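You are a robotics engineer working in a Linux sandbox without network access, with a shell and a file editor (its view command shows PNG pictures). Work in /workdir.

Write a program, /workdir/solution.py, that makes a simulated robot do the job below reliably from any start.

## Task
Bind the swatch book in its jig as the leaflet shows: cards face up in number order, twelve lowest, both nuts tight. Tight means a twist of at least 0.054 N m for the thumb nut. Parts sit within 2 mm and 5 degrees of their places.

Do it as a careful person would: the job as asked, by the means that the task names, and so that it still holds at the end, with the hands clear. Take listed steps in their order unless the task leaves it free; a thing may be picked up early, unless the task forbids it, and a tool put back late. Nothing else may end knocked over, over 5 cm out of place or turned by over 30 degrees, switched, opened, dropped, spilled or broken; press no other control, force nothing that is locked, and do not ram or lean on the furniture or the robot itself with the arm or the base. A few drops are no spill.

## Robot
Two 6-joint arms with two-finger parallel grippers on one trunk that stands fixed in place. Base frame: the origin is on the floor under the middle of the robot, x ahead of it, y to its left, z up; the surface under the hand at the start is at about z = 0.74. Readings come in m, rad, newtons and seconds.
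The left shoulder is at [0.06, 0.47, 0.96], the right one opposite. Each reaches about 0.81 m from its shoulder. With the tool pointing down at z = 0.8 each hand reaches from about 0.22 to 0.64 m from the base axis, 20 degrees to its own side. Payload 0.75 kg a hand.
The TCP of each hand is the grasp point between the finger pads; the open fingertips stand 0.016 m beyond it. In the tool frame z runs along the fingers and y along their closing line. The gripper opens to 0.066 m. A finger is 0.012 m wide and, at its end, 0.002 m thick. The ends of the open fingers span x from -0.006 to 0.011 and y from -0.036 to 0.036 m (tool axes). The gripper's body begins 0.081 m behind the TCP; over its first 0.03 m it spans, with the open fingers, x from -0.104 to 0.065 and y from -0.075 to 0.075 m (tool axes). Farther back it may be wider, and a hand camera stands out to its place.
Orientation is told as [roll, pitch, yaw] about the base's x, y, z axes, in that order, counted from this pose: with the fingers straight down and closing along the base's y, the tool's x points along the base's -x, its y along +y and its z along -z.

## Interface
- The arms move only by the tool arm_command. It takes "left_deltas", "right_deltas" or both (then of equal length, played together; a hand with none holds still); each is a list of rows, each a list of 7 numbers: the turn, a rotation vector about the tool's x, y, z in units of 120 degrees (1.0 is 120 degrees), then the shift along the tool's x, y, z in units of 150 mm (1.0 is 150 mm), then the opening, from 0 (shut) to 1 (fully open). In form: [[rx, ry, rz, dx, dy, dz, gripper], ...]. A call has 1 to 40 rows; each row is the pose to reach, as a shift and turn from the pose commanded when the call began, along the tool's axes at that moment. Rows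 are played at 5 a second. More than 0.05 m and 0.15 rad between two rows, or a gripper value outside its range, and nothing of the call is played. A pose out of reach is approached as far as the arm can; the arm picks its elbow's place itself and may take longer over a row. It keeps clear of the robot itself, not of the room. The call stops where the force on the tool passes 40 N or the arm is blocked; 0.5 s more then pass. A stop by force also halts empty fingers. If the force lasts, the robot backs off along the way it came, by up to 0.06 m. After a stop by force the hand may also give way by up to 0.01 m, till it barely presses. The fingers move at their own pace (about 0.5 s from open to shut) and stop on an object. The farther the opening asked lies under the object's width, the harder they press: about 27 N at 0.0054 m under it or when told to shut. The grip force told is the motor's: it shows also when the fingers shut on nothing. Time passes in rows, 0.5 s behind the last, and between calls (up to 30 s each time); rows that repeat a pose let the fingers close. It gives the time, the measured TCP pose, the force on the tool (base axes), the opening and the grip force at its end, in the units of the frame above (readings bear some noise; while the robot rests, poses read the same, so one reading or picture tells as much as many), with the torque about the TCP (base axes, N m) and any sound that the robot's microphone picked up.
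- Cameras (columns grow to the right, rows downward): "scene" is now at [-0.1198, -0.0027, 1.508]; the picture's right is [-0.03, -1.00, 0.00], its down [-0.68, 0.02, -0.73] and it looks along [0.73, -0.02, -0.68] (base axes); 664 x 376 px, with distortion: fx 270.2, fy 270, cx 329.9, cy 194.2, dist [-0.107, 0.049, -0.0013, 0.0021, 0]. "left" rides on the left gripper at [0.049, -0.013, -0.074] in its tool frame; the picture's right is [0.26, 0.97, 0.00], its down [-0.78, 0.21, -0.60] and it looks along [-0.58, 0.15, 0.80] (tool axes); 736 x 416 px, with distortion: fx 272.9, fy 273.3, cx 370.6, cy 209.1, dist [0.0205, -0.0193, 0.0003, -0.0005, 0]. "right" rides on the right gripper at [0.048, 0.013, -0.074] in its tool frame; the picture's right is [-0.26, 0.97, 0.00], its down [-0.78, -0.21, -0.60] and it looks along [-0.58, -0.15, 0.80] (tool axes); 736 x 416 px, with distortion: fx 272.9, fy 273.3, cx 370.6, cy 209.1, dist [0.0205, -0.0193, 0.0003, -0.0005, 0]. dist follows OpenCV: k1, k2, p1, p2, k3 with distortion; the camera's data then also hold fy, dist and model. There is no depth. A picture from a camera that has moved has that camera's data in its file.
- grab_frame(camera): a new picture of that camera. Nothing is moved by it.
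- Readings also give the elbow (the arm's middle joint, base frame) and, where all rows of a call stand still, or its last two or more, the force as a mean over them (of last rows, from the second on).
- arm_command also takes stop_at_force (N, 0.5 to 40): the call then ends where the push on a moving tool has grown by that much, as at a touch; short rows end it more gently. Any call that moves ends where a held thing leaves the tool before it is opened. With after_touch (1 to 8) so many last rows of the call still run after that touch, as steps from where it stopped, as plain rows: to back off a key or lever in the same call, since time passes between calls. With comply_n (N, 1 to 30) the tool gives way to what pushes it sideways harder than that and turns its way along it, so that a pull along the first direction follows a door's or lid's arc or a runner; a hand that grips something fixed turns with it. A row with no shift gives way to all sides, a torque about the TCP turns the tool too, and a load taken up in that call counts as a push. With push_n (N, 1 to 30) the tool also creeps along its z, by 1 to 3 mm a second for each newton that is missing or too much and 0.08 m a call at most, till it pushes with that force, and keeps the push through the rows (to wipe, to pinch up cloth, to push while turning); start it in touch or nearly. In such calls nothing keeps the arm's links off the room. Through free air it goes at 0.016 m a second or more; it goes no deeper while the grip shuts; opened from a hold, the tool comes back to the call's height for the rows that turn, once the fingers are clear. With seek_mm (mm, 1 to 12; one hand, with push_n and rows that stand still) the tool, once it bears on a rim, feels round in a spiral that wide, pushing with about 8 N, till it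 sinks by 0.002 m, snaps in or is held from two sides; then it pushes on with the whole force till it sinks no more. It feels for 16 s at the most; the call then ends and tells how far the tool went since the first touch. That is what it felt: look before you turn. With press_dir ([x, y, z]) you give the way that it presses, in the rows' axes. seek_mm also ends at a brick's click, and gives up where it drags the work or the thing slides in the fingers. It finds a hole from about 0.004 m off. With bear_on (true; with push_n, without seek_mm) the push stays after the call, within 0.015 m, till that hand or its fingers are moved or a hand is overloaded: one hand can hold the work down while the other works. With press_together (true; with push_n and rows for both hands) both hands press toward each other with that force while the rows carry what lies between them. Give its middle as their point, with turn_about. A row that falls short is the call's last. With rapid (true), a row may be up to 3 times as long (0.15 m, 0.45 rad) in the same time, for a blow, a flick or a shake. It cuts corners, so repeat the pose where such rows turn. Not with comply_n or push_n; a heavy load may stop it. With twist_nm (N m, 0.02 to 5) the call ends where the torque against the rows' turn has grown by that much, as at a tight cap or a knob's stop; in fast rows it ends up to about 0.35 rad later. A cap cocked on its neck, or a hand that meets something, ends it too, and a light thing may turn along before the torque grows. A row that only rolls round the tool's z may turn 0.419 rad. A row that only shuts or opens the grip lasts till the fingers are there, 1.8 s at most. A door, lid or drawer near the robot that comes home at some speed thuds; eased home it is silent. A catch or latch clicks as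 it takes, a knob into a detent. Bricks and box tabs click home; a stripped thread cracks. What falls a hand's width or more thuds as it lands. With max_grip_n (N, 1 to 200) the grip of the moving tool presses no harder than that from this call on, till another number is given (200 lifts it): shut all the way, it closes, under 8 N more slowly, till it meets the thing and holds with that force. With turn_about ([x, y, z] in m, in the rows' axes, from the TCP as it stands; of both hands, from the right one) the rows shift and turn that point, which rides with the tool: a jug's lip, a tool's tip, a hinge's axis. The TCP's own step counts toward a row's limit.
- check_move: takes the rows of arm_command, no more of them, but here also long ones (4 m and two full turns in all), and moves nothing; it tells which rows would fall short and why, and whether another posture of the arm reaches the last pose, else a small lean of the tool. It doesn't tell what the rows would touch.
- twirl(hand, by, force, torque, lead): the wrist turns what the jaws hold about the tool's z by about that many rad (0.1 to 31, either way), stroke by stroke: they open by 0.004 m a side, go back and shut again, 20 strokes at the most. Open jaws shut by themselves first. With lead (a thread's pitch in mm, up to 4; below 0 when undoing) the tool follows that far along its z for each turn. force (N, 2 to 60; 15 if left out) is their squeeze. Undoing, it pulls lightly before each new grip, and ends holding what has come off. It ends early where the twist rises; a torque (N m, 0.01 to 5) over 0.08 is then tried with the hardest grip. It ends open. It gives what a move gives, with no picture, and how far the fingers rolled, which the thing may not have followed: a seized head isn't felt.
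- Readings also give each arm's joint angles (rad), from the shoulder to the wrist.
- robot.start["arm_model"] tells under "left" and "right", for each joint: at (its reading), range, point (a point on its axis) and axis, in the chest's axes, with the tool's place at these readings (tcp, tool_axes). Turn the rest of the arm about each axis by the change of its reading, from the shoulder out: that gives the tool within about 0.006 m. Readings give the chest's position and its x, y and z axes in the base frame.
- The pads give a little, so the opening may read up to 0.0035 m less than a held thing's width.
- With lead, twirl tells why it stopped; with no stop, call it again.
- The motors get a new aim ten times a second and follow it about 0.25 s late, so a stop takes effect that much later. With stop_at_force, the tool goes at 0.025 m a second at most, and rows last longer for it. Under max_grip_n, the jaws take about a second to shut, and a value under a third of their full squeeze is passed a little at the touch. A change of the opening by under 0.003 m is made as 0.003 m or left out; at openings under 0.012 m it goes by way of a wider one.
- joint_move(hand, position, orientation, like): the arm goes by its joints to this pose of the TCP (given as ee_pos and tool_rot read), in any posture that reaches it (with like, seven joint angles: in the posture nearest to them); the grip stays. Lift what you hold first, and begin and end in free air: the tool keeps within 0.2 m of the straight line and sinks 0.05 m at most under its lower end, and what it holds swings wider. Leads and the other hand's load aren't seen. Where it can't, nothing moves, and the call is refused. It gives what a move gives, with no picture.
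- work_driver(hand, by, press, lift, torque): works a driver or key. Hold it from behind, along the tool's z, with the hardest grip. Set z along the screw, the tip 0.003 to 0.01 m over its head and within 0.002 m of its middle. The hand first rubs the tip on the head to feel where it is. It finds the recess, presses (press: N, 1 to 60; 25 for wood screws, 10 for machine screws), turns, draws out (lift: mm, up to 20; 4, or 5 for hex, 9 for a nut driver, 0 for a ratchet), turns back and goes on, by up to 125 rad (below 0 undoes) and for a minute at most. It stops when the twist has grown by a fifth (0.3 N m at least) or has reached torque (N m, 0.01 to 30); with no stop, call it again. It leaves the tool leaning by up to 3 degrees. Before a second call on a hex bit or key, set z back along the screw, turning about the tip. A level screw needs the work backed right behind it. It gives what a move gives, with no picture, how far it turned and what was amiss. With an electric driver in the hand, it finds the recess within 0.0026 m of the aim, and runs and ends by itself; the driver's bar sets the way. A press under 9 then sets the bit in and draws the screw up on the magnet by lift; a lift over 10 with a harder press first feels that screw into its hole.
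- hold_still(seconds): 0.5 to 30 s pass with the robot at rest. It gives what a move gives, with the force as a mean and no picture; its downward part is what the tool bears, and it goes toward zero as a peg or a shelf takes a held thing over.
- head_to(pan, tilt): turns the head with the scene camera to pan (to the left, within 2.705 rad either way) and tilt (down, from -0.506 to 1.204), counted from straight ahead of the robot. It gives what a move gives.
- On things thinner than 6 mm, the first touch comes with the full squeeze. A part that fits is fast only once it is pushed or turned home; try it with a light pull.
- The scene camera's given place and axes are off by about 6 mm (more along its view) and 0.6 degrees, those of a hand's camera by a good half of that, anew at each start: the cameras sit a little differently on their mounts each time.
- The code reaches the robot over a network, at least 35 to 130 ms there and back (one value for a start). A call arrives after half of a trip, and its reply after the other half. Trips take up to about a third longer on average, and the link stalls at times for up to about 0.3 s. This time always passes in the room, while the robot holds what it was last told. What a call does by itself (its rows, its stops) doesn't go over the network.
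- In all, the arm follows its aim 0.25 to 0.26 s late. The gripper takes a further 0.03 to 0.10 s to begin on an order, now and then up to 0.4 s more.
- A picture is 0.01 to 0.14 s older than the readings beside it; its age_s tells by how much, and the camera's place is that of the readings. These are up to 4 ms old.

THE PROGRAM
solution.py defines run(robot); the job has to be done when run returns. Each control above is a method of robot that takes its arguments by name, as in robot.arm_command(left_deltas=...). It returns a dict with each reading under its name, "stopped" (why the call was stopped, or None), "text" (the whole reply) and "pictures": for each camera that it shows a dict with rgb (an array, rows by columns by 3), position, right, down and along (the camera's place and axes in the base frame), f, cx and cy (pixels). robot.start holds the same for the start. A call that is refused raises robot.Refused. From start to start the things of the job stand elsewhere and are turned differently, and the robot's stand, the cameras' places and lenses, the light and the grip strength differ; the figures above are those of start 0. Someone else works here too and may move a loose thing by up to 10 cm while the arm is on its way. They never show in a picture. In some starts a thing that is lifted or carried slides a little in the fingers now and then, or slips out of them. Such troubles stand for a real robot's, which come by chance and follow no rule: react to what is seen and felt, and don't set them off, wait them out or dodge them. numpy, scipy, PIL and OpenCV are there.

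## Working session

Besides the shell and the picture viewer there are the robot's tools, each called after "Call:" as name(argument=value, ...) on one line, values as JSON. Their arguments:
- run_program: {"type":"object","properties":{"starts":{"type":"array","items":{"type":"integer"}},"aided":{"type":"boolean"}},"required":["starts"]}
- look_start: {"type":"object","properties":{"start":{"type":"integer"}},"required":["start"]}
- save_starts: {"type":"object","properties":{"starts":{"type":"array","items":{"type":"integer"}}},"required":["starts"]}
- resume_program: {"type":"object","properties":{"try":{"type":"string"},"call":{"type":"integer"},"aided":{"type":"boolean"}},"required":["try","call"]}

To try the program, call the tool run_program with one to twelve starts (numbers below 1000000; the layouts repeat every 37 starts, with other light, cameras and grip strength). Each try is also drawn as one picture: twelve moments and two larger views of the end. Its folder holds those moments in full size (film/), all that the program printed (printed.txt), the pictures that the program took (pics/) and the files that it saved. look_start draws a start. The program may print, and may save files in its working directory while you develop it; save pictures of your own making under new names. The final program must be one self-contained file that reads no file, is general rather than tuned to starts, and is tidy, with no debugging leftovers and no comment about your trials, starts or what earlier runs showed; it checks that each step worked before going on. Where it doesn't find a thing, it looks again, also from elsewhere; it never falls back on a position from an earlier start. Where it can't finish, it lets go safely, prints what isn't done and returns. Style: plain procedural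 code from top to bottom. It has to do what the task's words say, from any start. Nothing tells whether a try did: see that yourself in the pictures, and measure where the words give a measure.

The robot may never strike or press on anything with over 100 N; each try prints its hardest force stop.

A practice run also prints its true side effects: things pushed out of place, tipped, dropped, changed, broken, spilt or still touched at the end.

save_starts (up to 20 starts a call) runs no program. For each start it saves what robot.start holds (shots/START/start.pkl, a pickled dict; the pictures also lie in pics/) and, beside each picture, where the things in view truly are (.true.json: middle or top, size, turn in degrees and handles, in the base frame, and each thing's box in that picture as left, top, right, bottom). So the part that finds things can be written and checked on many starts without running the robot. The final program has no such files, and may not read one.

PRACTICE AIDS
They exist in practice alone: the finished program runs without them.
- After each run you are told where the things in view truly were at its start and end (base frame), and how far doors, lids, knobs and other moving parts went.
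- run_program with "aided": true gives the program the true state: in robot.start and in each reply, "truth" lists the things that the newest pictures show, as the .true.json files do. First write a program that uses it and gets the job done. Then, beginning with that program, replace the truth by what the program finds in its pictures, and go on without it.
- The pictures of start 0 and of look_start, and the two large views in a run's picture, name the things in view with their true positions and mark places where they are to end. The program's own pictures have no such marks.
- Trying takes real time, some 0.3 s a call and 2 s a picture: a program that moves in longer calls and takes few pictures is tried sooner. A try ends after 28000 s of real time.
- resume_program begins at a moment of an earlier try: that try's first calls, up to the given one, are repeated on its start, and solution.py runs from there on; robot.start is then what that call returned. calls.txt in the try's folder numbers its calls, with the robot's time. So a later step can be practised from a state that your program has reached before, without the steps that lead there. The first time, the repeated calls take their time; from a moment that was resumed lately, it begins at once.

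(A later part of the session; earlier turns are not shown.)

View /workdir/pics/m.png

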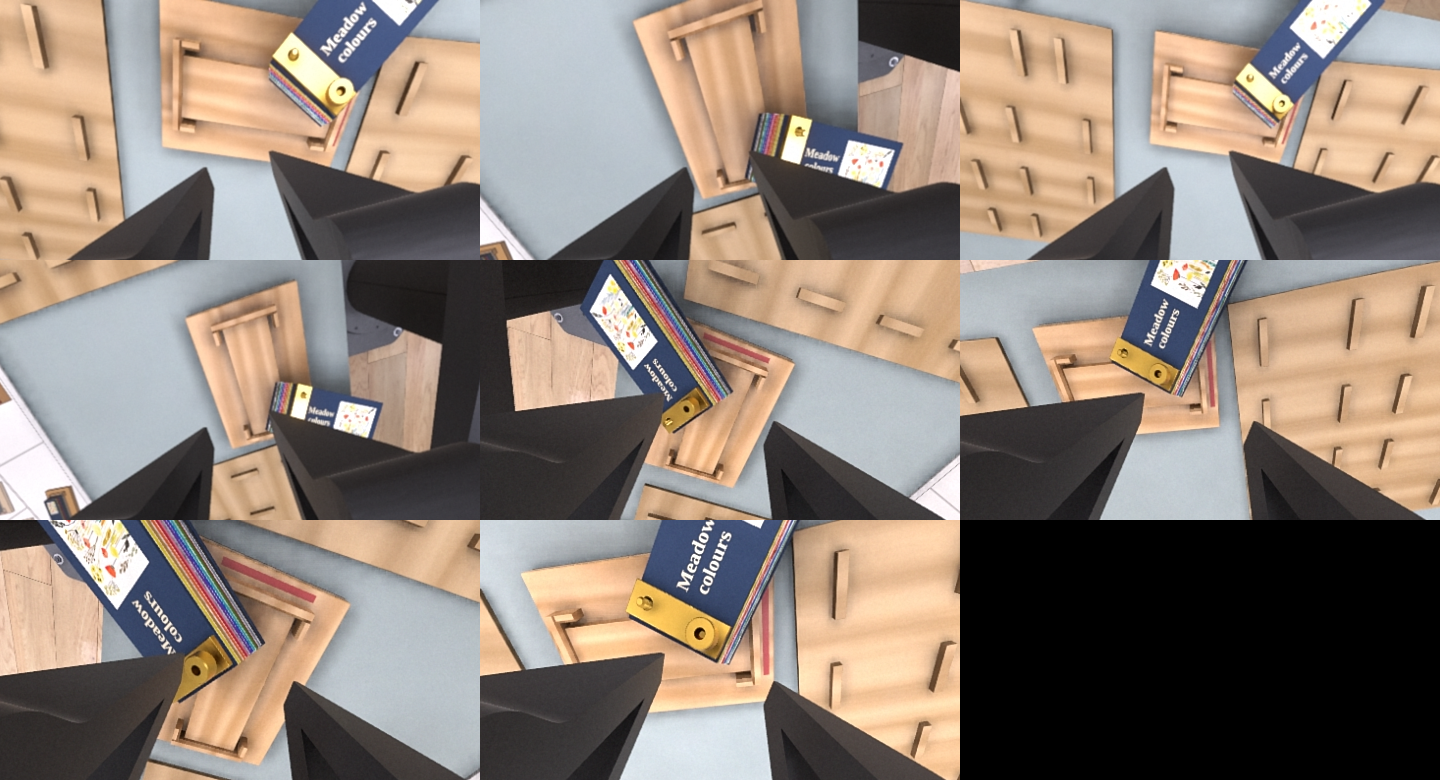

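```bash
cd /workdir && ls && wc -l src/*.py && awk 'length>124 {print FILENAME": "FNR}' src/*.py
```

```text
__pycache__
an1.py
an2.py
an3.py
an4.py
an5.py
an6.py
an7.py
an8.py
b36.py
bo.py
book.py
boxfit.py
build.sh
col.pkl
dev.py
dry.out
dry.py
dry2.py
e1.py
e10.py
e11.py
e12.py
e13.py
e14.py
e2.py
e20.py
e21.py
e22.py
e23.py
e3.py
e4.py
e5.py
e6.py
e7.py
e8.py
e9.py
ed.py
final_v1.py
fing.pkl
fing.py
g301.out
g303.out
ghost.py
j1.py
l.sh
lay.py
lg.sh
ly.py
ly2.py
ly3.py
main_dev.py
main_drop.py
main_log.py
main_two.py
mont.py
nd.py
nf.py
nf2.py
nf3.py
nf4.py
nf5.py
nr.pkl
nr.py
nr2.py
nz.py
off.py
pics
pv.py
reach.py
rect.py
res.sh
runs
shots
show.py
solution.py
src
src_v1
src_v2
src_v3
src_v4
src_v5
src_v6
start0
t1.py
t10.py
t11.py
t12.py
t13.py
t14.py
t15.py
t16.py
t17.py
t18.py
t19.py
t2.py
t20.py
t21.py
t22.py
t23.py
t24.py
t25.py
t26.py
t27.py
t28.py
t29.py
t3.py
t30.py
t31.py
t32.py
t33.py
t34.py
t35.py
t36.py
t37.py
t38.py
t39.py
t4.py
t40.py
t5.py
t6.py
t7.py
t8.py
t9.py
tab.py
tr.sh
vis.py
   106 src/a_head.py
   306 src/b_arm.py
   215 src/c_vision.py
   224 src/d_shapes.py
   124 src/e_survey.py
   282 src/f_find.py
   164 src/g_plan.py
   222 src/h_hand.py
   359 src/i_book.py
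   210 src/j_job.py
  2212 total
src/i_book.py: 71
```

```bash
cd /workdir && cat src/i_book.py
```

```text
# ---------------------------------------------------------------- stacking the book

def stack_height(job):
    return sum(thing.shape.thick for thing in job.things if thing.placed and thing.shape in (CARD, FRONT, BAR))


def free_posts(job):
    return HOLES[sum(nut.placed for nut in job.nuts):]


def seats(job, part):
    """The poses in which a part has its place in the book; for a nut, on the tip of a free post."""
    if part is job.back:
        return [job.jig.T @ pose(UP * (JIG_BED + THICK))]
    if part in job.nuts:
        place = free_posts(job)[0] + UP * (POST_HEIGHT + NUT_HEIGHT)
    else:
        place = HOLES.mean(0) - part.shape.marks.mean(0) + UP * (stack_height(job) + part.shape.thick)
    return [job.back.T @ pose(place) @ turned for turned in part.shape.turns]


def is_seated(job, part, tolerance=2 * MM):
    corners = corners_of(part.shape)
    misses = [apply(part.T, corners) - apply(seat, corners) for seat in seats(job, part)]
    return any(np.abs(miss[:, 2]).max() < tolerance and np.abs(miss).max() < 9 * MM for miss in misses)


def is_entered(job, part):
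    """Has the part gone into the jig's pocket, or onto the posts?"""
    if part is job.back:
        return is_seated(job, part, 2.5 * MM) and tilt_of(part.T) < 1.2 * DEG
    if part.shape in (LYING_NUT, STANDING_BAR):
        return False
    holes = apply(inv(job.back.T) @ part.T, part.shape.marks - UP * part.shape.thick)
    return norm(holes[:, None, :2] - free_posts(job)[:, :2], axis=2).min(1).max() < 3.5 * MM \
        and holes[:, 2].max() < POST_HEIGHT + (3 if part.shape is NUT else -1.2) * MM


def play_in_hole(view, hole):
    """How far a post stands from the middle of its hole in the bar, going by the dark gap at its foot."""
    out = ring_edge(np.zeros(3), 1.0, 32)[:, :3]
    out = out[out @ unit((view.T[:3, 3] - hole) * (1, 1, 0)) > -0.2]
    offsets = footprint(Record(box=rectangle(0, 0, 1.6, 1.6)), 0.2 * MM)
    offsets = offsets[norm(offsets, axis=1) < 0.85 * MM]
    post, gap = (sample(channel(view, "dark"), project(view, hole + offsets[:, None] + out * (POST_RADIUS + step)))
                 for step in (-0.3 * MM, 0.3 * MM))
    return offsets[(gap - post).mean(1).argmax()]


def sight_posts(job, view):
    """Measure where the free posts stand, and tell if they are there."""
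    for nut in job.nuts:
        if nut.placed:
            mask_out(view, apply(nut.T, corners_of(NUT)), 3)
    posts, before = free_posts(job), job.back.T
    shape = (barred_posts_shape if job.bar.placed else posts_shape)(posts, stack_height(job))
    doubt = np.r_[[4 * MM] * 2, (0.1 if job.bar.placed else 1) * MM, [0.2 * DEG] * 2, 1.5 * DEG]
    fits = [fit_edges([view], shape, shifted(before, x * MM, y * MM), doubt, True)
            for x, y in ((0, 0), (4, 0), (-4, 0), (0, 4), (0, -4))]
    fit = max(fits, key=lambda fit: fit.support * min(1.0, fit.seen / 0.6) - off_by(fit.T, before, posts) / 0.1)
    if fit.support < 0.65 or fit.seen < 0.55:
        return False
    move_along(book_of(job), before, fit.T)
    job.back.T = level_pose(*fit.T[:3, 3], yaw_of(fit.T))
    if job.bar.placed:
        job.back.T[:3, 3] += play_in_hole(view, apply(fit.T, posts[0] + UP * stack_height(job)))
    return True


def aiming_poses(job, arm, hand):
    """Poses beside a hand's pose; first those within reach from which the fingers and their load leave the goal in sight."""
    is_back = arm.held is job.back
    if is_back:
        tops = apply(job.jig.T, [(JIG_STRIPE[0], 0, 0)])
        points = tops[None]
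    else:
        tops = apply(job.back.T, free_posts(job) + UP * POST_HEIGHT)
        depths = np.linspace(0, POST_HEIGHT - stack_height(job), 6)
        points = tops[:, None] + [(x * MM, y * MM, -depth) for x in (4, -4) for y in (4, -4) for depth in depths]
    x, y, _ = apply(inv(hand), tops.mean(0))
    aside = np.sign((arm.shoulder - tops.mean(0)) @ hand[:3, 1]) * (arm.grasp.width / 2 + (38 if is_back else 30) * MM)
    steps = [hand[:3, :2] @ (x - ahead * MM, y + side * wide * aside)
             for side in (1, -1) for ahead in (30, 18) for wide in (1, 1.3)]

    def drawbacks(T):
        in_sight = unhidden(arm.view, project(arm.view, apply(arm.view.tool @ inv(T), points)))
        return strain(arm, T, 0.0) == np.inf, -min(in_sight.mean(), 0.8)

    return sorted((shifted(hand, *step - hand[:3, 2] * step[2] / hand[2, 2]) for step in steps), key=drawbacks)


def take_aim(job, arm, hand):
    """Look at the held part and at what it goes into, from beside and above the hand's pose at the entry."""
    for place in aiming_poses(job, arm, shifted(hand, z=22 * MM))[:4]:
        travel(job, arm, place)
        view = fit_in_hand(job, arm)
        if sight(job, view, job.jig) if arm.held is job.back else sight_posts(job, view):
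            return
    raise Trouble("the jig is not where it was")


def line_up(arm, hand, points, tolerance):
    """Come down to just over a pose, with some points of the held part exactly over their places."""
    move(arm, shifted(hand, z=22 * MM), step=0.015)
    creep(arm, shifted(hand, z=13 * MM))
    creep(arm, shifted(hand, z=7 * MM))
    settle(arm, shifted(hand, z=3 * MM), tolerance, points, 10)


def insert(job, arm, which):
    """Lower the held part into the jig's pocket or onto the posts."""
    part = arm.held
    marks, entry = part.shape.marks, JIG_WALLS - JIG_BED if part is job.back else POST_HEIGHT - stack_height(job)
    for _ in range(4):
        take_aim(job, arm, shifted(seats(job, part)[which], z=entry) @ inv(arm.in_hand))
        seat = seats(job, part)[which]
        mouth = shifted(seat, z=entry)
        hand = within_reach(arm, mouth @ inv(arm.in_hand), apply(mouth, marks.mean(0) - UP * part.shape.thick))
        line_up(arm, hand, apply(arm.in_hand, marks), 1.2 * MM if part is job.back else 0.7 * MM)
        lower(arm, shifted(hand, z=-4.5 * MM), 1.2 * MM)
        fit_in_hand(job, arm)
        if apply(arm.T @ arm.in_hand, marks)[:, 2].max() < mouth[2, 3] - 2 * MM:
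            break
        creep(arm, shifted(hand, z=15 * MM), 5 * MM, free=False)
    else:
        raise Trouble(f"the {part.name} does not go into its place")
    room = apply(hand, finger_points(arm.opening))[:, 2].min() - (seat[2, 3] - part.shape.thick + 1 * MM)
    lower(arm, shifted(hand, z=-min(entry, room)), 4 * MM)
    let_go(arm, max(35 * MM, 10 * MM - arm.grasp.depth))
    part.T = seat
    if not sight(job, view_of(job, arm, part), part) or not is_entered(job, part):
        raise Trouble(f"the {part.name} does not lie in its place")


def press_home(job, part):
    """Press a part down with the shut fingers if it has stuck on the posts."""
    touches = [grip(0 if part is job.bar else 30, 0, yaw, 0, (-1,), room=0) for yaw in (0, 180, 90, 270)]
    for _ in range(2):
        touch = None if is_seated(job, part) else plan_grasp(job, part, grasps(job, part, grips=touches), [part.T])
        if touch:
            reach_for(job, part, touch)
            arm, seat = touch.arm, min(seats(job, part), key=lambda seat: off_by(seat, part.T, HOLES))
            lower(arm, shifted(arm.T, z=(seat @ touch.hand)[2, 3] - 2.5 * MM - arm.T[2, 3]))
            let_go(arm)
            part.T = seat
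            if not sight(job, view_of(job, arm, part), part):
                raise Trouble(f"the {part.name} does not lie in its place")
    if not is_seated(job, part, 4 * MM):
        raise Trouble(f"the {part.name} does not go down the posts")


# ---------------------------------------------------------------- the nuts

PITCH = 0.8 * MM
THREAD_RUN = 5 * MM                             # from where a nut takes on its post down to the bar
STROKE = 160 * DEG                              # of the wrist, to either side
NUT_OPENING = 2 * NUT_RADIUS + 12 * MM
TIGHT = 0.065                                   # N m beyond the wrist's own friction
BEARING = 7 * MM                                # of the aim under a turning hand, to keep the light book down in its pocket


def seated_height(job):
    return job.back.T[2, 3] + stack_height(job) + NUT_HEIGHT


def upright_hand(arm, point, rolled):
    """The hand pointing straight down and rolled so far, with its fingertips about a point of a nut's axis."""
    return hand_pose(point, facing_yaw(arm, point) - rolled) @ pose(TIP - NUT_AXIS)


def comes_along(job, arm):
    """Pull lightly on the held nut, and tell by two pictures if the book follows it."""
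    before, start, in_hand = fit_in_hand(job, arm), arm.T, arm.in_hand
    for _ in range(3):
        if arm.T[2, 3] < start[2, 3] + 2.5 * MM:
            creep(arm, shifted(start, z=3.5 * MM), 1.2 * MM, free=False)
    after = fit_in_hand(job, arm)
    face = footprint(Record(box=rectangle(40, 0, 56, 60)), 1 * MM) + UP * (stack_height(job) - BAR_THICK / 2)
    was, now = (project(view, apply(job.back.T, face[None])) for view in (before, after))
    seen = unhidden(before, was) & unhidden(after, was) & unhidden(after, now)
    old, new = sample(channel(before, "colour"), was), channel(after, "colour")
    followed, stayed = (norm(sample(new, pixels) - old, axis=2)[seen].sum() for pixels in (was, now))
    return followed < stayed or arm.in_hand[2, 3] > in_hand[2, 3] + 2 * MM


def start_nut(job, arm):
    """Press the held nut onto its post with a short turn.  Until it holds there, try again a little to the sides."""
    nut = arm.held

    def on_tip(offset):
        middle = apply(seats(job, nut)[0], offset - UP * NUT_HEIGHT / 2)
        over_book = wrap(facing_yaw(arm, middle) - yaw_of(job.back.T) - np.pi)
        hand = upright_hand(arm, middle, np.clip(over_book - 0.4, -STROKE, STROKE - 0.8))
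        held = apply(arm.in_hand, -UP * NUT_HEIGHT / 2)
        return shifted(hand, *middle - apply(hand, held)), held

    near, far = (ring_edge(np.zeros(3), radius * MM, count)[:, :3] for radius, count in ((1.2, 5), (2.2, 6)))
    for offset in [np.zeros(3), *near[::-1], *far]:
        take_aim(job, arm, on_tip(offset)[0])
        hand, held = on_tip(offset)
        if norm((held - NUT_AXIS)[:2]) > 4 * MM or tilt_of(arm.in_hand) > 6 * DEG:
            raise Trouble(f"the {nut.name} sits askew in the fingers")
        line_up(arm, hand, held, 0.5 * MM)
        creep(arm, shifted(hand, z=-4 * MM), 1.2 * MM, free=False)
        move(arm, shifted(arm.T, z=-1.5 * MM))
        roll(arm, 0.8, held)
        pressed = arm.T
        if comes_along(job, arm):
            creep(arm, shifted(pressed, z=-1 * MM), 1.2 * MM, free=False)
            let_go(arm, 22 * MM)
            nut.T[2, 3] = seated_height(job) + THREAD_RUN
            return
        creep(arm, shifted(arm.T, z=10 * MM), 5 * MM, free=False)
    raise Trouble(f"the {nut.name} does not take on its post")


def sight_nut(job, arm, nut):
    """Measure a nut on its post from close above, starting from several guesses, as it hardly shows against the bar."""
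    view, guesses = hand_view(arm), ring_edge(np.zeros(3), 4 * MM, 6)[:, :3]
    fits = [fit_thing(job, [view], nut, nut.T, LEVEL, True)]
    if fits[0].score < FOUND:
        fits = ranked(fits + [fit_thing(job, [view], nut, shifted(nut.T, *guess), LEVEL, True) for guess in guesses])
    if fits[0].score < 0.6 or norm(fits[0].T[:2, 3] - nut.T[:2, 3]) > 8 * MM:
        nut.placed = False
        raise Trouble(f"the {nut.name} is not on its post")
    accept(nut, fits[0])


def grip_nut(job, arm, nut, level):
    """Roll the open hand back about a nut on its post, and grip that with the fingertips at a level."""
    roll_to(arm, -STROKE, 0.7)
    sight_nut(job, arm, nut)
    hand = upright_hand(arm, np.r_[nut.T[:2, 3], level], -STROKE)
    if off_by(hand, arm.T, NUT_AXIS, (1, 1, 0.5)) > 0.8 * MM:
        settle(arm, hand, 0.7 * MM, NUT_AXIS, 8)
    set_grip(arm, 0)
    if not is_gripping(arm, 2 * NUT_RADIUS):
        raise Trouble(f"the fingers have missed the {nut.name}")


def turn_nut(arm, nut, seated, twists):
    """Turn a gripped nut by one stroke, in shorter steps as it nears its seat, and add the twists felt to the list.

    Tells if it has become tight.  The stroke also ends if the hand rises, as it then lifts the book.
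    """
    first, to_go, level, is_tight = len(twists), (nut.T[2, 3] - seated) / PITCH * 2 * np.pi, arm.T[2, 3], False
    angle = np.clip(to_go + 6, 2.5, 2 * STROKE)
    relax(arm, BEARING)
    while angle > 0.05 and not is_tight and arm.T[2, 3] < level + 1.5 * MM:
        idle = np.median(twists[:max(first, len(twists) - 4)])
        step = min(angle, 0.2 if max(twists[-2:]) > idle + 0.05 else np.clip(to_go - 14, 0.8, 1.6))
        twists.append(roll(arm, step))
        angle, to_go, nut.T = angle - step, to_go - step, shifted(nut.T, z=-PITCH * step / (2 * np.pi))
        is_tight = len(twists) >= first + 4 and np.mean(twists[-4:]) > idle + TIGHT
    relax(arm)
    return is_tight


def tighten(job, nut):
    """Run a nut down its post, stroke by stroke, until two grips in a row have felt it tight."""
    place, seated = nut.T[:3, 3].copy(), seated_height(job)
    arm = min(job.arms, key=lambda arm: stretch(arm, upright_hand(arm, place, 0)))
    nut.T, nut.placed = level_pose(*place, 0), True
    if norm(apply(arm.T, NUT_AXIS) - place) > 0.03:
        choose_opening(arm, NUT_OPENING)
    arm.grip = NUT_OPENING
    travel(job, arm, upright_hand(arm, place + UP * 20 * MM, -STROKE))
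    twists, tight = [roll(arm, 0.4) for _ in range(6)], 0
    for angle in (-STROKE, STROKE):
        roll_to(arm, angle, 1.0)
    for _ in range(20):
        grip_nut(job, arm, nut, max(nut.T[2, 3] - 7.5 * MM, seated - 6 * MM))
        tight = (tight + 1) * turn_nut(arm, nut, seated, twists)
        nut.T[:2, 3] = apply(arm.T, NUT_AXIS)[:2]
        set_grip(arm, NUT_OPENING)
        if tight == 2:
            break
    else:
        raise Trouble(f"the {nut.name} does not become tight")
    move_along([thing for thing in book_of(job) if thing is not nut], pose(place), pose(nut.T[:3, 3]))
    nut.T[2, 3] = seated
    let_go(arm)


# ---------------------------------------------------------------- squaring the book

COVER_SEAT = TABLE + JIG_BASE + JIG_BED + 40.5 * MM     # the height of the front cover's face


def rides_up(cover):
    """Does the book rest on a wall of the jig's pocket, going by its front cover's pose?"""
    return apply(cover, corners_of(FRONT))[:, 2].max() > COVER_SEAT + 4 * MM


def step_to_seat(job):
    """Look at the book from two sides.  Gives the step that nudges it down into the middle of the jig's pocket."""
    cover, point, views, steps = job.front, job.front.T[:3, 3], [], []
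    arm = nearer_arm(job, point)
    for swing in (-80 * DEG, 80 * DEG):
        travel(job, arm, view_pose(arm, point - UP * 0.03, facing_yaw(arm, point) + swing, 0.22))
        views.append(view_of(job, arm, cover))
    fit = fit_thing(job, views, cover, cover.T, LOOSE, True)
    if fit.score > FOUND:
        cover.T = fit.T if rides_up(fit.T) else level_pose(*fit.T[:2, 3], COVER_SEAT, yaw_of(fit.T))
    for view in views:
        if sight(job, view, cover) and sight(job, view, job.jig):
            steps.append(difference(level_pose(*job.jig.T[:2, 3], COVER_SEAT, yaw_of(job.jig.T)), cover.T))
    if not steps:
        raise Trouble("the book is not where it was")
    return np.mean(steps, 0)


def is_out(job, step):
    """Is the book out of the jig's pocket, going by the step to its seat?"""
    return rides_up(job.front.T) or off_by(nudged(job.front.T, step), job.front.T, corners_of(FRONT)) > 12 * MM


def shift_book(job, step):
    """Squeeze the sheets flush and nudge the book by a step.  If it is out of the pocket, it is lifted over the walls."""
    cover, lifted = job.front, is_out(job, step)
    seat = nudged(cover.T, step)
    grasp = plan_grasp(job, cover, grasps(job, cover, grips=BOOK_GRIPS), [seat])
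    if not grasp:
        raise Trouble("there is no way to take the book")
    take_hold(job, cover, grasp)
    arm, hand = grasp.arm, (seat if lifted else nudged(cover.T, step)) @ grasp.hand
    if lifted:
        rise = np.clip(off_by(hand, arm.T), 10 * MM, 40 * MM)
        move(arm, shifted(arm.T, z=rise), shifted(hand, z=rise), step=6 * MM)
    settle(arm, shifted(hand, z=8 * MM * lifted), 0.5 * MM, tries=5)
    if lifted:
        lower(arm, hand, 1.2 * MM)
    move_along(book_of(job)[1:], cover.T, hand @ inv(grasp.hand))
    cover.T = level_pose(*cover.T[:2, 3], COVER_SEAT, yaw_of(cover.T))
    let_go(arm, grasp.rise + 10 * MM)


def square_book(job, last=None):
    """See that the book lies on the jig's bed.  After the bar it is squeezed flush; then and after both nuts, centred."""
    for count in range(6):
        step = step_to_seat(job)
        centred = off_by(nudged(job.front.T, step), job.front.T, [np.zeros(3), HOLES.mean(0)]) < 1.25 * MM
        may_rest = (count or last is not job.bar) and (centred or count > 2 or last not in (job.bar, job.nuts[1]))
        if may_rest and not is_out(job, step):
            return
        shift_book(job, step)
    raise Trouble("the book does not go down into the jig")


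def return_book(job):
    """Find the book wherever a turning nut has taken it, and lay it into the jig again."""
    seen, before = make_thing("book", FRONT), job.front.T
    if close_look(job, seen, before, 0.12):
        is_swung = abs(wrap(yaw_of(seen.T) - yaw_of(before))) > 25 * DEG
        move_along(book_of(job)[int(is_swung):], before, seen.T)
        job.front.T = seen.T
    square_book(job)
```

```bash
cd /workdir && cat src/j_job.py
```

```text
# ---------------------------------------------------------------- bringing things within reach

def rests_on(thing, host):
    x, y, z = apply(inv(host.T) @ thing.T, footprint(thing.shape) - UP * thing.shape.thick).T
    return thing is not host and np.any(inside(x, y, host.shape.box, 1 * MM) & (np.abs(z) < 2 * MM))


def shove(arm, way):
    """Move over the table against a load, leading the hand on by what that holds it back.  Gives the way made."""
    start, goal = arm.T, shifted(arm.T, *way)
    creep(arm, goal, 6 * MM, free=False)
    creep(arm, shifted(goal, *np.clip((goal - arm.T)[:2, 3], -0.02, 0.02)), 4 * MM, free=False)
    move(arm, arm.T)
    return (arm.T - start)[:2, 3]


def drag(job, thing, way, grips=None):
    """Grip the jig or a board and slide it over the table."""
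    grasp = plan_grasp(job, thing, grasps(job, thing, grips=grips), [shifted(thing.T, *way)])
    if not grasp:
        raise Trouble(f"there is no way to take the {thing.name}")
    take_hold(job, thing, grasp)
    job.homes.setdefault(thing, thing.T)
    made = shove(grasp.arm, way)
    for other in with_load(job, thing):
        other.T = shifted(other.T, *made)
    let_go(grasp.arm)


def clear_lane(job, carrier, shift):
    """Put aside the parts that lie on the table where the jig or a board is to slide."""
    for part in [job.bar, job.back] + job.nuts:
        places = [inv(shifted(carrier.T, x=x)) @ part.T for x in (shift / 3, shift)]
        if not part.placed and not board_under(job, part) \
                and any(inside(*apply(T, footprint(part.shape)).T[:2], carrier.shape.box, 12 * MM).any() for T in places):
            persist(job, part, put_aside, part, attempts=6)


def jig_draw(job):
    """How far the jig must come toward the robot for both hands to lay cards and for one to stand over the posts."""
    for draw in np.arange(0, 0.16, 0.005):
        back = shifted(job.jig.T, x=-draw) @ pose(UP * (JIG_BED + THICK))
        laying = [back @ hand_pose((20 * MM, 0, 0.06), 0, (0, np.sign(arm.shoulder[1]) * 25 * DEG, 0)) for arm in job.arms]
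        turning = [back @ hand_pose(hole + UP * 0.07, 0) for hole in HOLES]
        if all(stretch(arm, hand) < REACH - 0.015 for arm, hand in zip(job.arms, laying)) \
                and all(min(stretch(arm, hand) for arm in job.arms) < REACH - 0.012 for hand in turning):
            break
    return draw


def draw_jig(job):
    """Clear the way and draw the jig within reach of both hands.  From very far off it is walked in by its two ends."""
    jig = job.jig
    if jig_draw(job) > 8 * MM:
        clear_lane(job, jig, -jig_draw(job))
        locate(job, jig)
        is_near = plan_grasp(job, jig, grasps(job, jig), [jig.T])
        for grips in [jig.shape.grips] if is_near else JIG_ENDS[::1 if jig.T[1, 3] < 0 else -1]:
            drag(job, jig, (-jig_draw(job) if is_near else -30 * MM, 0), grips)
            locate(job, jig)
        if jig_draw(job) > 15 * MM:
            raise Moved("the jig has not come far enough")


def best_shift(job, board, part):
    """How far a board should slide away from the robot, or toward it, for a sheet on it to be in easy reach."""
    load = {thing: thing.T for thing in with_load(job, board)}
    costs = {}
    for shift in np.arange(-7, 5) * 0.01:
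        for thing, T in load.items():
            thing.T = shifted(T, x=shift)
        grasp = plan_grasp(job, part, grasps(job, part), seats(job, part))
        costs[shift] = (grasp.total if grasp else 99) + abs(shift) / 0.02 + 2 * (shift != 0)
    for thing, T in load.items():
        thing.T = T
    shift = min(costs, key=costs.get)
    shift += 8 * MM * np.sign(shift)
    return shift if shift and plan_grasp(job, board, grasps(job, board), [shifted(board.T, x=shift)]) else 0.0


def shift_board(job, board, shift):
    clear_lane(job, board, shift)
    locate_board(job, board)
    drag(job, board, (shift, 0))
    locate_board(job, board)


def push_back(job, thing):
    """Return the jig or a board to the place from which it was drawn."""
    for _ in range(3):
        way = (job.homes[thing] - thing.T)[:2, 3]
        if abs(way[0]) < 20 * MM or (thing is job.jig and way[0] < 0):
            return
        if thing is job.jig:
            locate_book(job)
            push = plan_grasp(job, thing, grasps(job, thing, grips=JIG_PUSHES), [shifted(thing.T, x=way[0])])
            if not push:
                raise Trouble("there is no way to push the jig back")
            reach_for(job, thing, push)
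            made = shove(push.arm, (way[0] + 4 * MM, 0))
            for other in book_of(job):
                other.T = shifted(other.T, *made - (4 * MM, 0))
            move(push.arm, shifted(push.arm.T, x=-10 * MM), aloft(shifted(push.arm.T, x=-10 * MM)), step=10 * MM)
            locate_book(job)
        else:
            locate_board(job, thing)
            drag(job, thing, (job.homes[thing] - thing.T)[:2, 3])


# ---------------------------------------------------------------- the job

def make_job(robot):
    job = Record(
        arms=[make_arm(robot, side) for side in ("left", "right")], homes={}, misses=[],
        cards=[make_thing(f"card {number}", CARD, number) for number in range(12, 0, -1)],
        back=make_thing("back cover", BACK), front=make_thing("front cover", FRONT), bar=make_thing("spine bar", BAR),
        nuts=[make_thing(f"{which} nut", NUT) for which in ("first", "second")],
        jig=make_thing("jig", JIG), leaflet=make_thing("leaflet", LEAFLET),
        boards=[make_thing("left board", board_shape(RAILS)), make_thing("right board", board_shape(SHORT_RAILS))])
    job.parts = [job.back] + job.cards + [job.front, job.bar] + job.nuts
    job.things = job.parts + job.boards + [job.jig, job.leaflet]
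    return job


def board_pose(cards):
    """The pose of a board, from those of its cards that lie on one grid."""
    def on_grid(anchor):
        places = [inv(anchor) @ T for T in cards]
        return np.array([T[:2, 3] for T in places if abs(yaw_of(T)) < 3 * DEG
                         and np.abs(wrap(T[:2, 3] / SLOTS * 2 * np.pi) * SLOTS / (2 * np.pi)).max() < 7 * MM])

    anchor = max(cards, key=lambda T: len(on_grid(T)))
    middle = (on_grid(anchor).min(0) + on_grid(anchor).max(0)) / 2
    return level_pose(*apply(anchor, (*middle, 0))[:2], BOARD_TOP, np.median([yaw_of(T) for T in cards]))


def find_things(job):
    """Calibrate the arms on the cards and find all the other things."""
    places = survey(job.arms)
    for card in job.cards:
        card.T = places.get(card.number)
    ys = np.sort([T[1, 3] for T in places.values()])
    gap = np.diff(ys).argmax()
    for board, side in zip(job.boards, (1, -1)):
        board.T = board_pose([T for T in places.values() if side * (T[1, 3] - ys[gap:gap + 2].mean()) > 0])
    left, right = (board.T for board in job.boards)
    job.jig.T = level_pose(*(left + right)[:2, 3] / 2, TABLE + JIG_BASE, yaw_of(left + right))
    locate(job, job.jig)
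    job.leaflet.T = level_pose(job.jig.T[0, 3] + 0.19, job.jig.T[1, 3], TABLE, np.pi / 2)
    search(job, [thing for thing in job.things if thing.T is None], job.boards[1].T[:3, 3])


def fetch(job, part):
    """Pick a part up so that the hand can put it into the book.  Gives the grasp."""
    for other in job.parts:
        if not other.placed and rests_on(other, part):
            persist(job, other, put_aside, other, attempts=6)
    if part.shape in (LYING_NUT, STANDING_BAR):
        put_aside(job, part)
        raise Moved(f"the {part.name} has been laid on its face")
    goals, leans = seats(job, part), [0.0] if part.shape is NUT else LEANS
    grasp, board = plan_grasp(job, part, grasps(job, part, leans), goals), board_under(job, part)
    if part.shape in (CARD, FRONT) and board and (not grasp or grasp.total > 5) and (shift := best_shift(job, board, part)):
        shift_board(job, board, shift)
        raise Moved(f"the {part.name} has been brought within reach")
    if not grasp or (part.shape is NUT and likelihood(job, part, NUT, part.T) < 0.9):
        put_aside(job, part, goals, leans)
        raise Moved(f"the {part.name} has been laid ready")
    pick(job, part, grasp)
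    return grasp


def fit_part(job, part):
    if not part.placed and not is_entered(job, part):
        grasp = fetch(job, part)
        if part.shape is NUT:
            start_nut(job, grasp.arm)
        else:
            insert(job, grasp.arm, grasp.goal)
    if part.shape is NUT:
        tighten(job, part)
    elif part is not job.back:
        press_home(job, part)
    part.T, part.placed = level_pose(*part.T[:3, 3], yaw_of(part.T)), True


def withdraw(job):
    free_hands(job)
    for arm in job.arms:
        park(arm)


def run(robot):
    job, done = make_job(robot), 0
    try:
        persist(job, None, find_things, attempts=2)
        persist(job, job.jig, draw_jig, attempts=8)
        for part in job.parts:
            persist(job, part, fit_part, part)
            done += 1
            if part.shape in (BAR, NUT):
                persist(job, job.jig, square_book, part, attempts=3)
        for thing in job.homes:
            persist(job, thing, push_back, thing, attempts=3)
        persist(job, None, withdraw, attempts=3)
        print("The swatch book is bound.")
    except MISHAPS as trouble:
        print(f"Stopped: {trouble}.  Not done:", ", ".join(part.name for part in job.parts[done:]) or "tidying up")
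        with contextlib.suppress(*MISHAPS):
            persist(job, None, withdraw, attempts=3)
```

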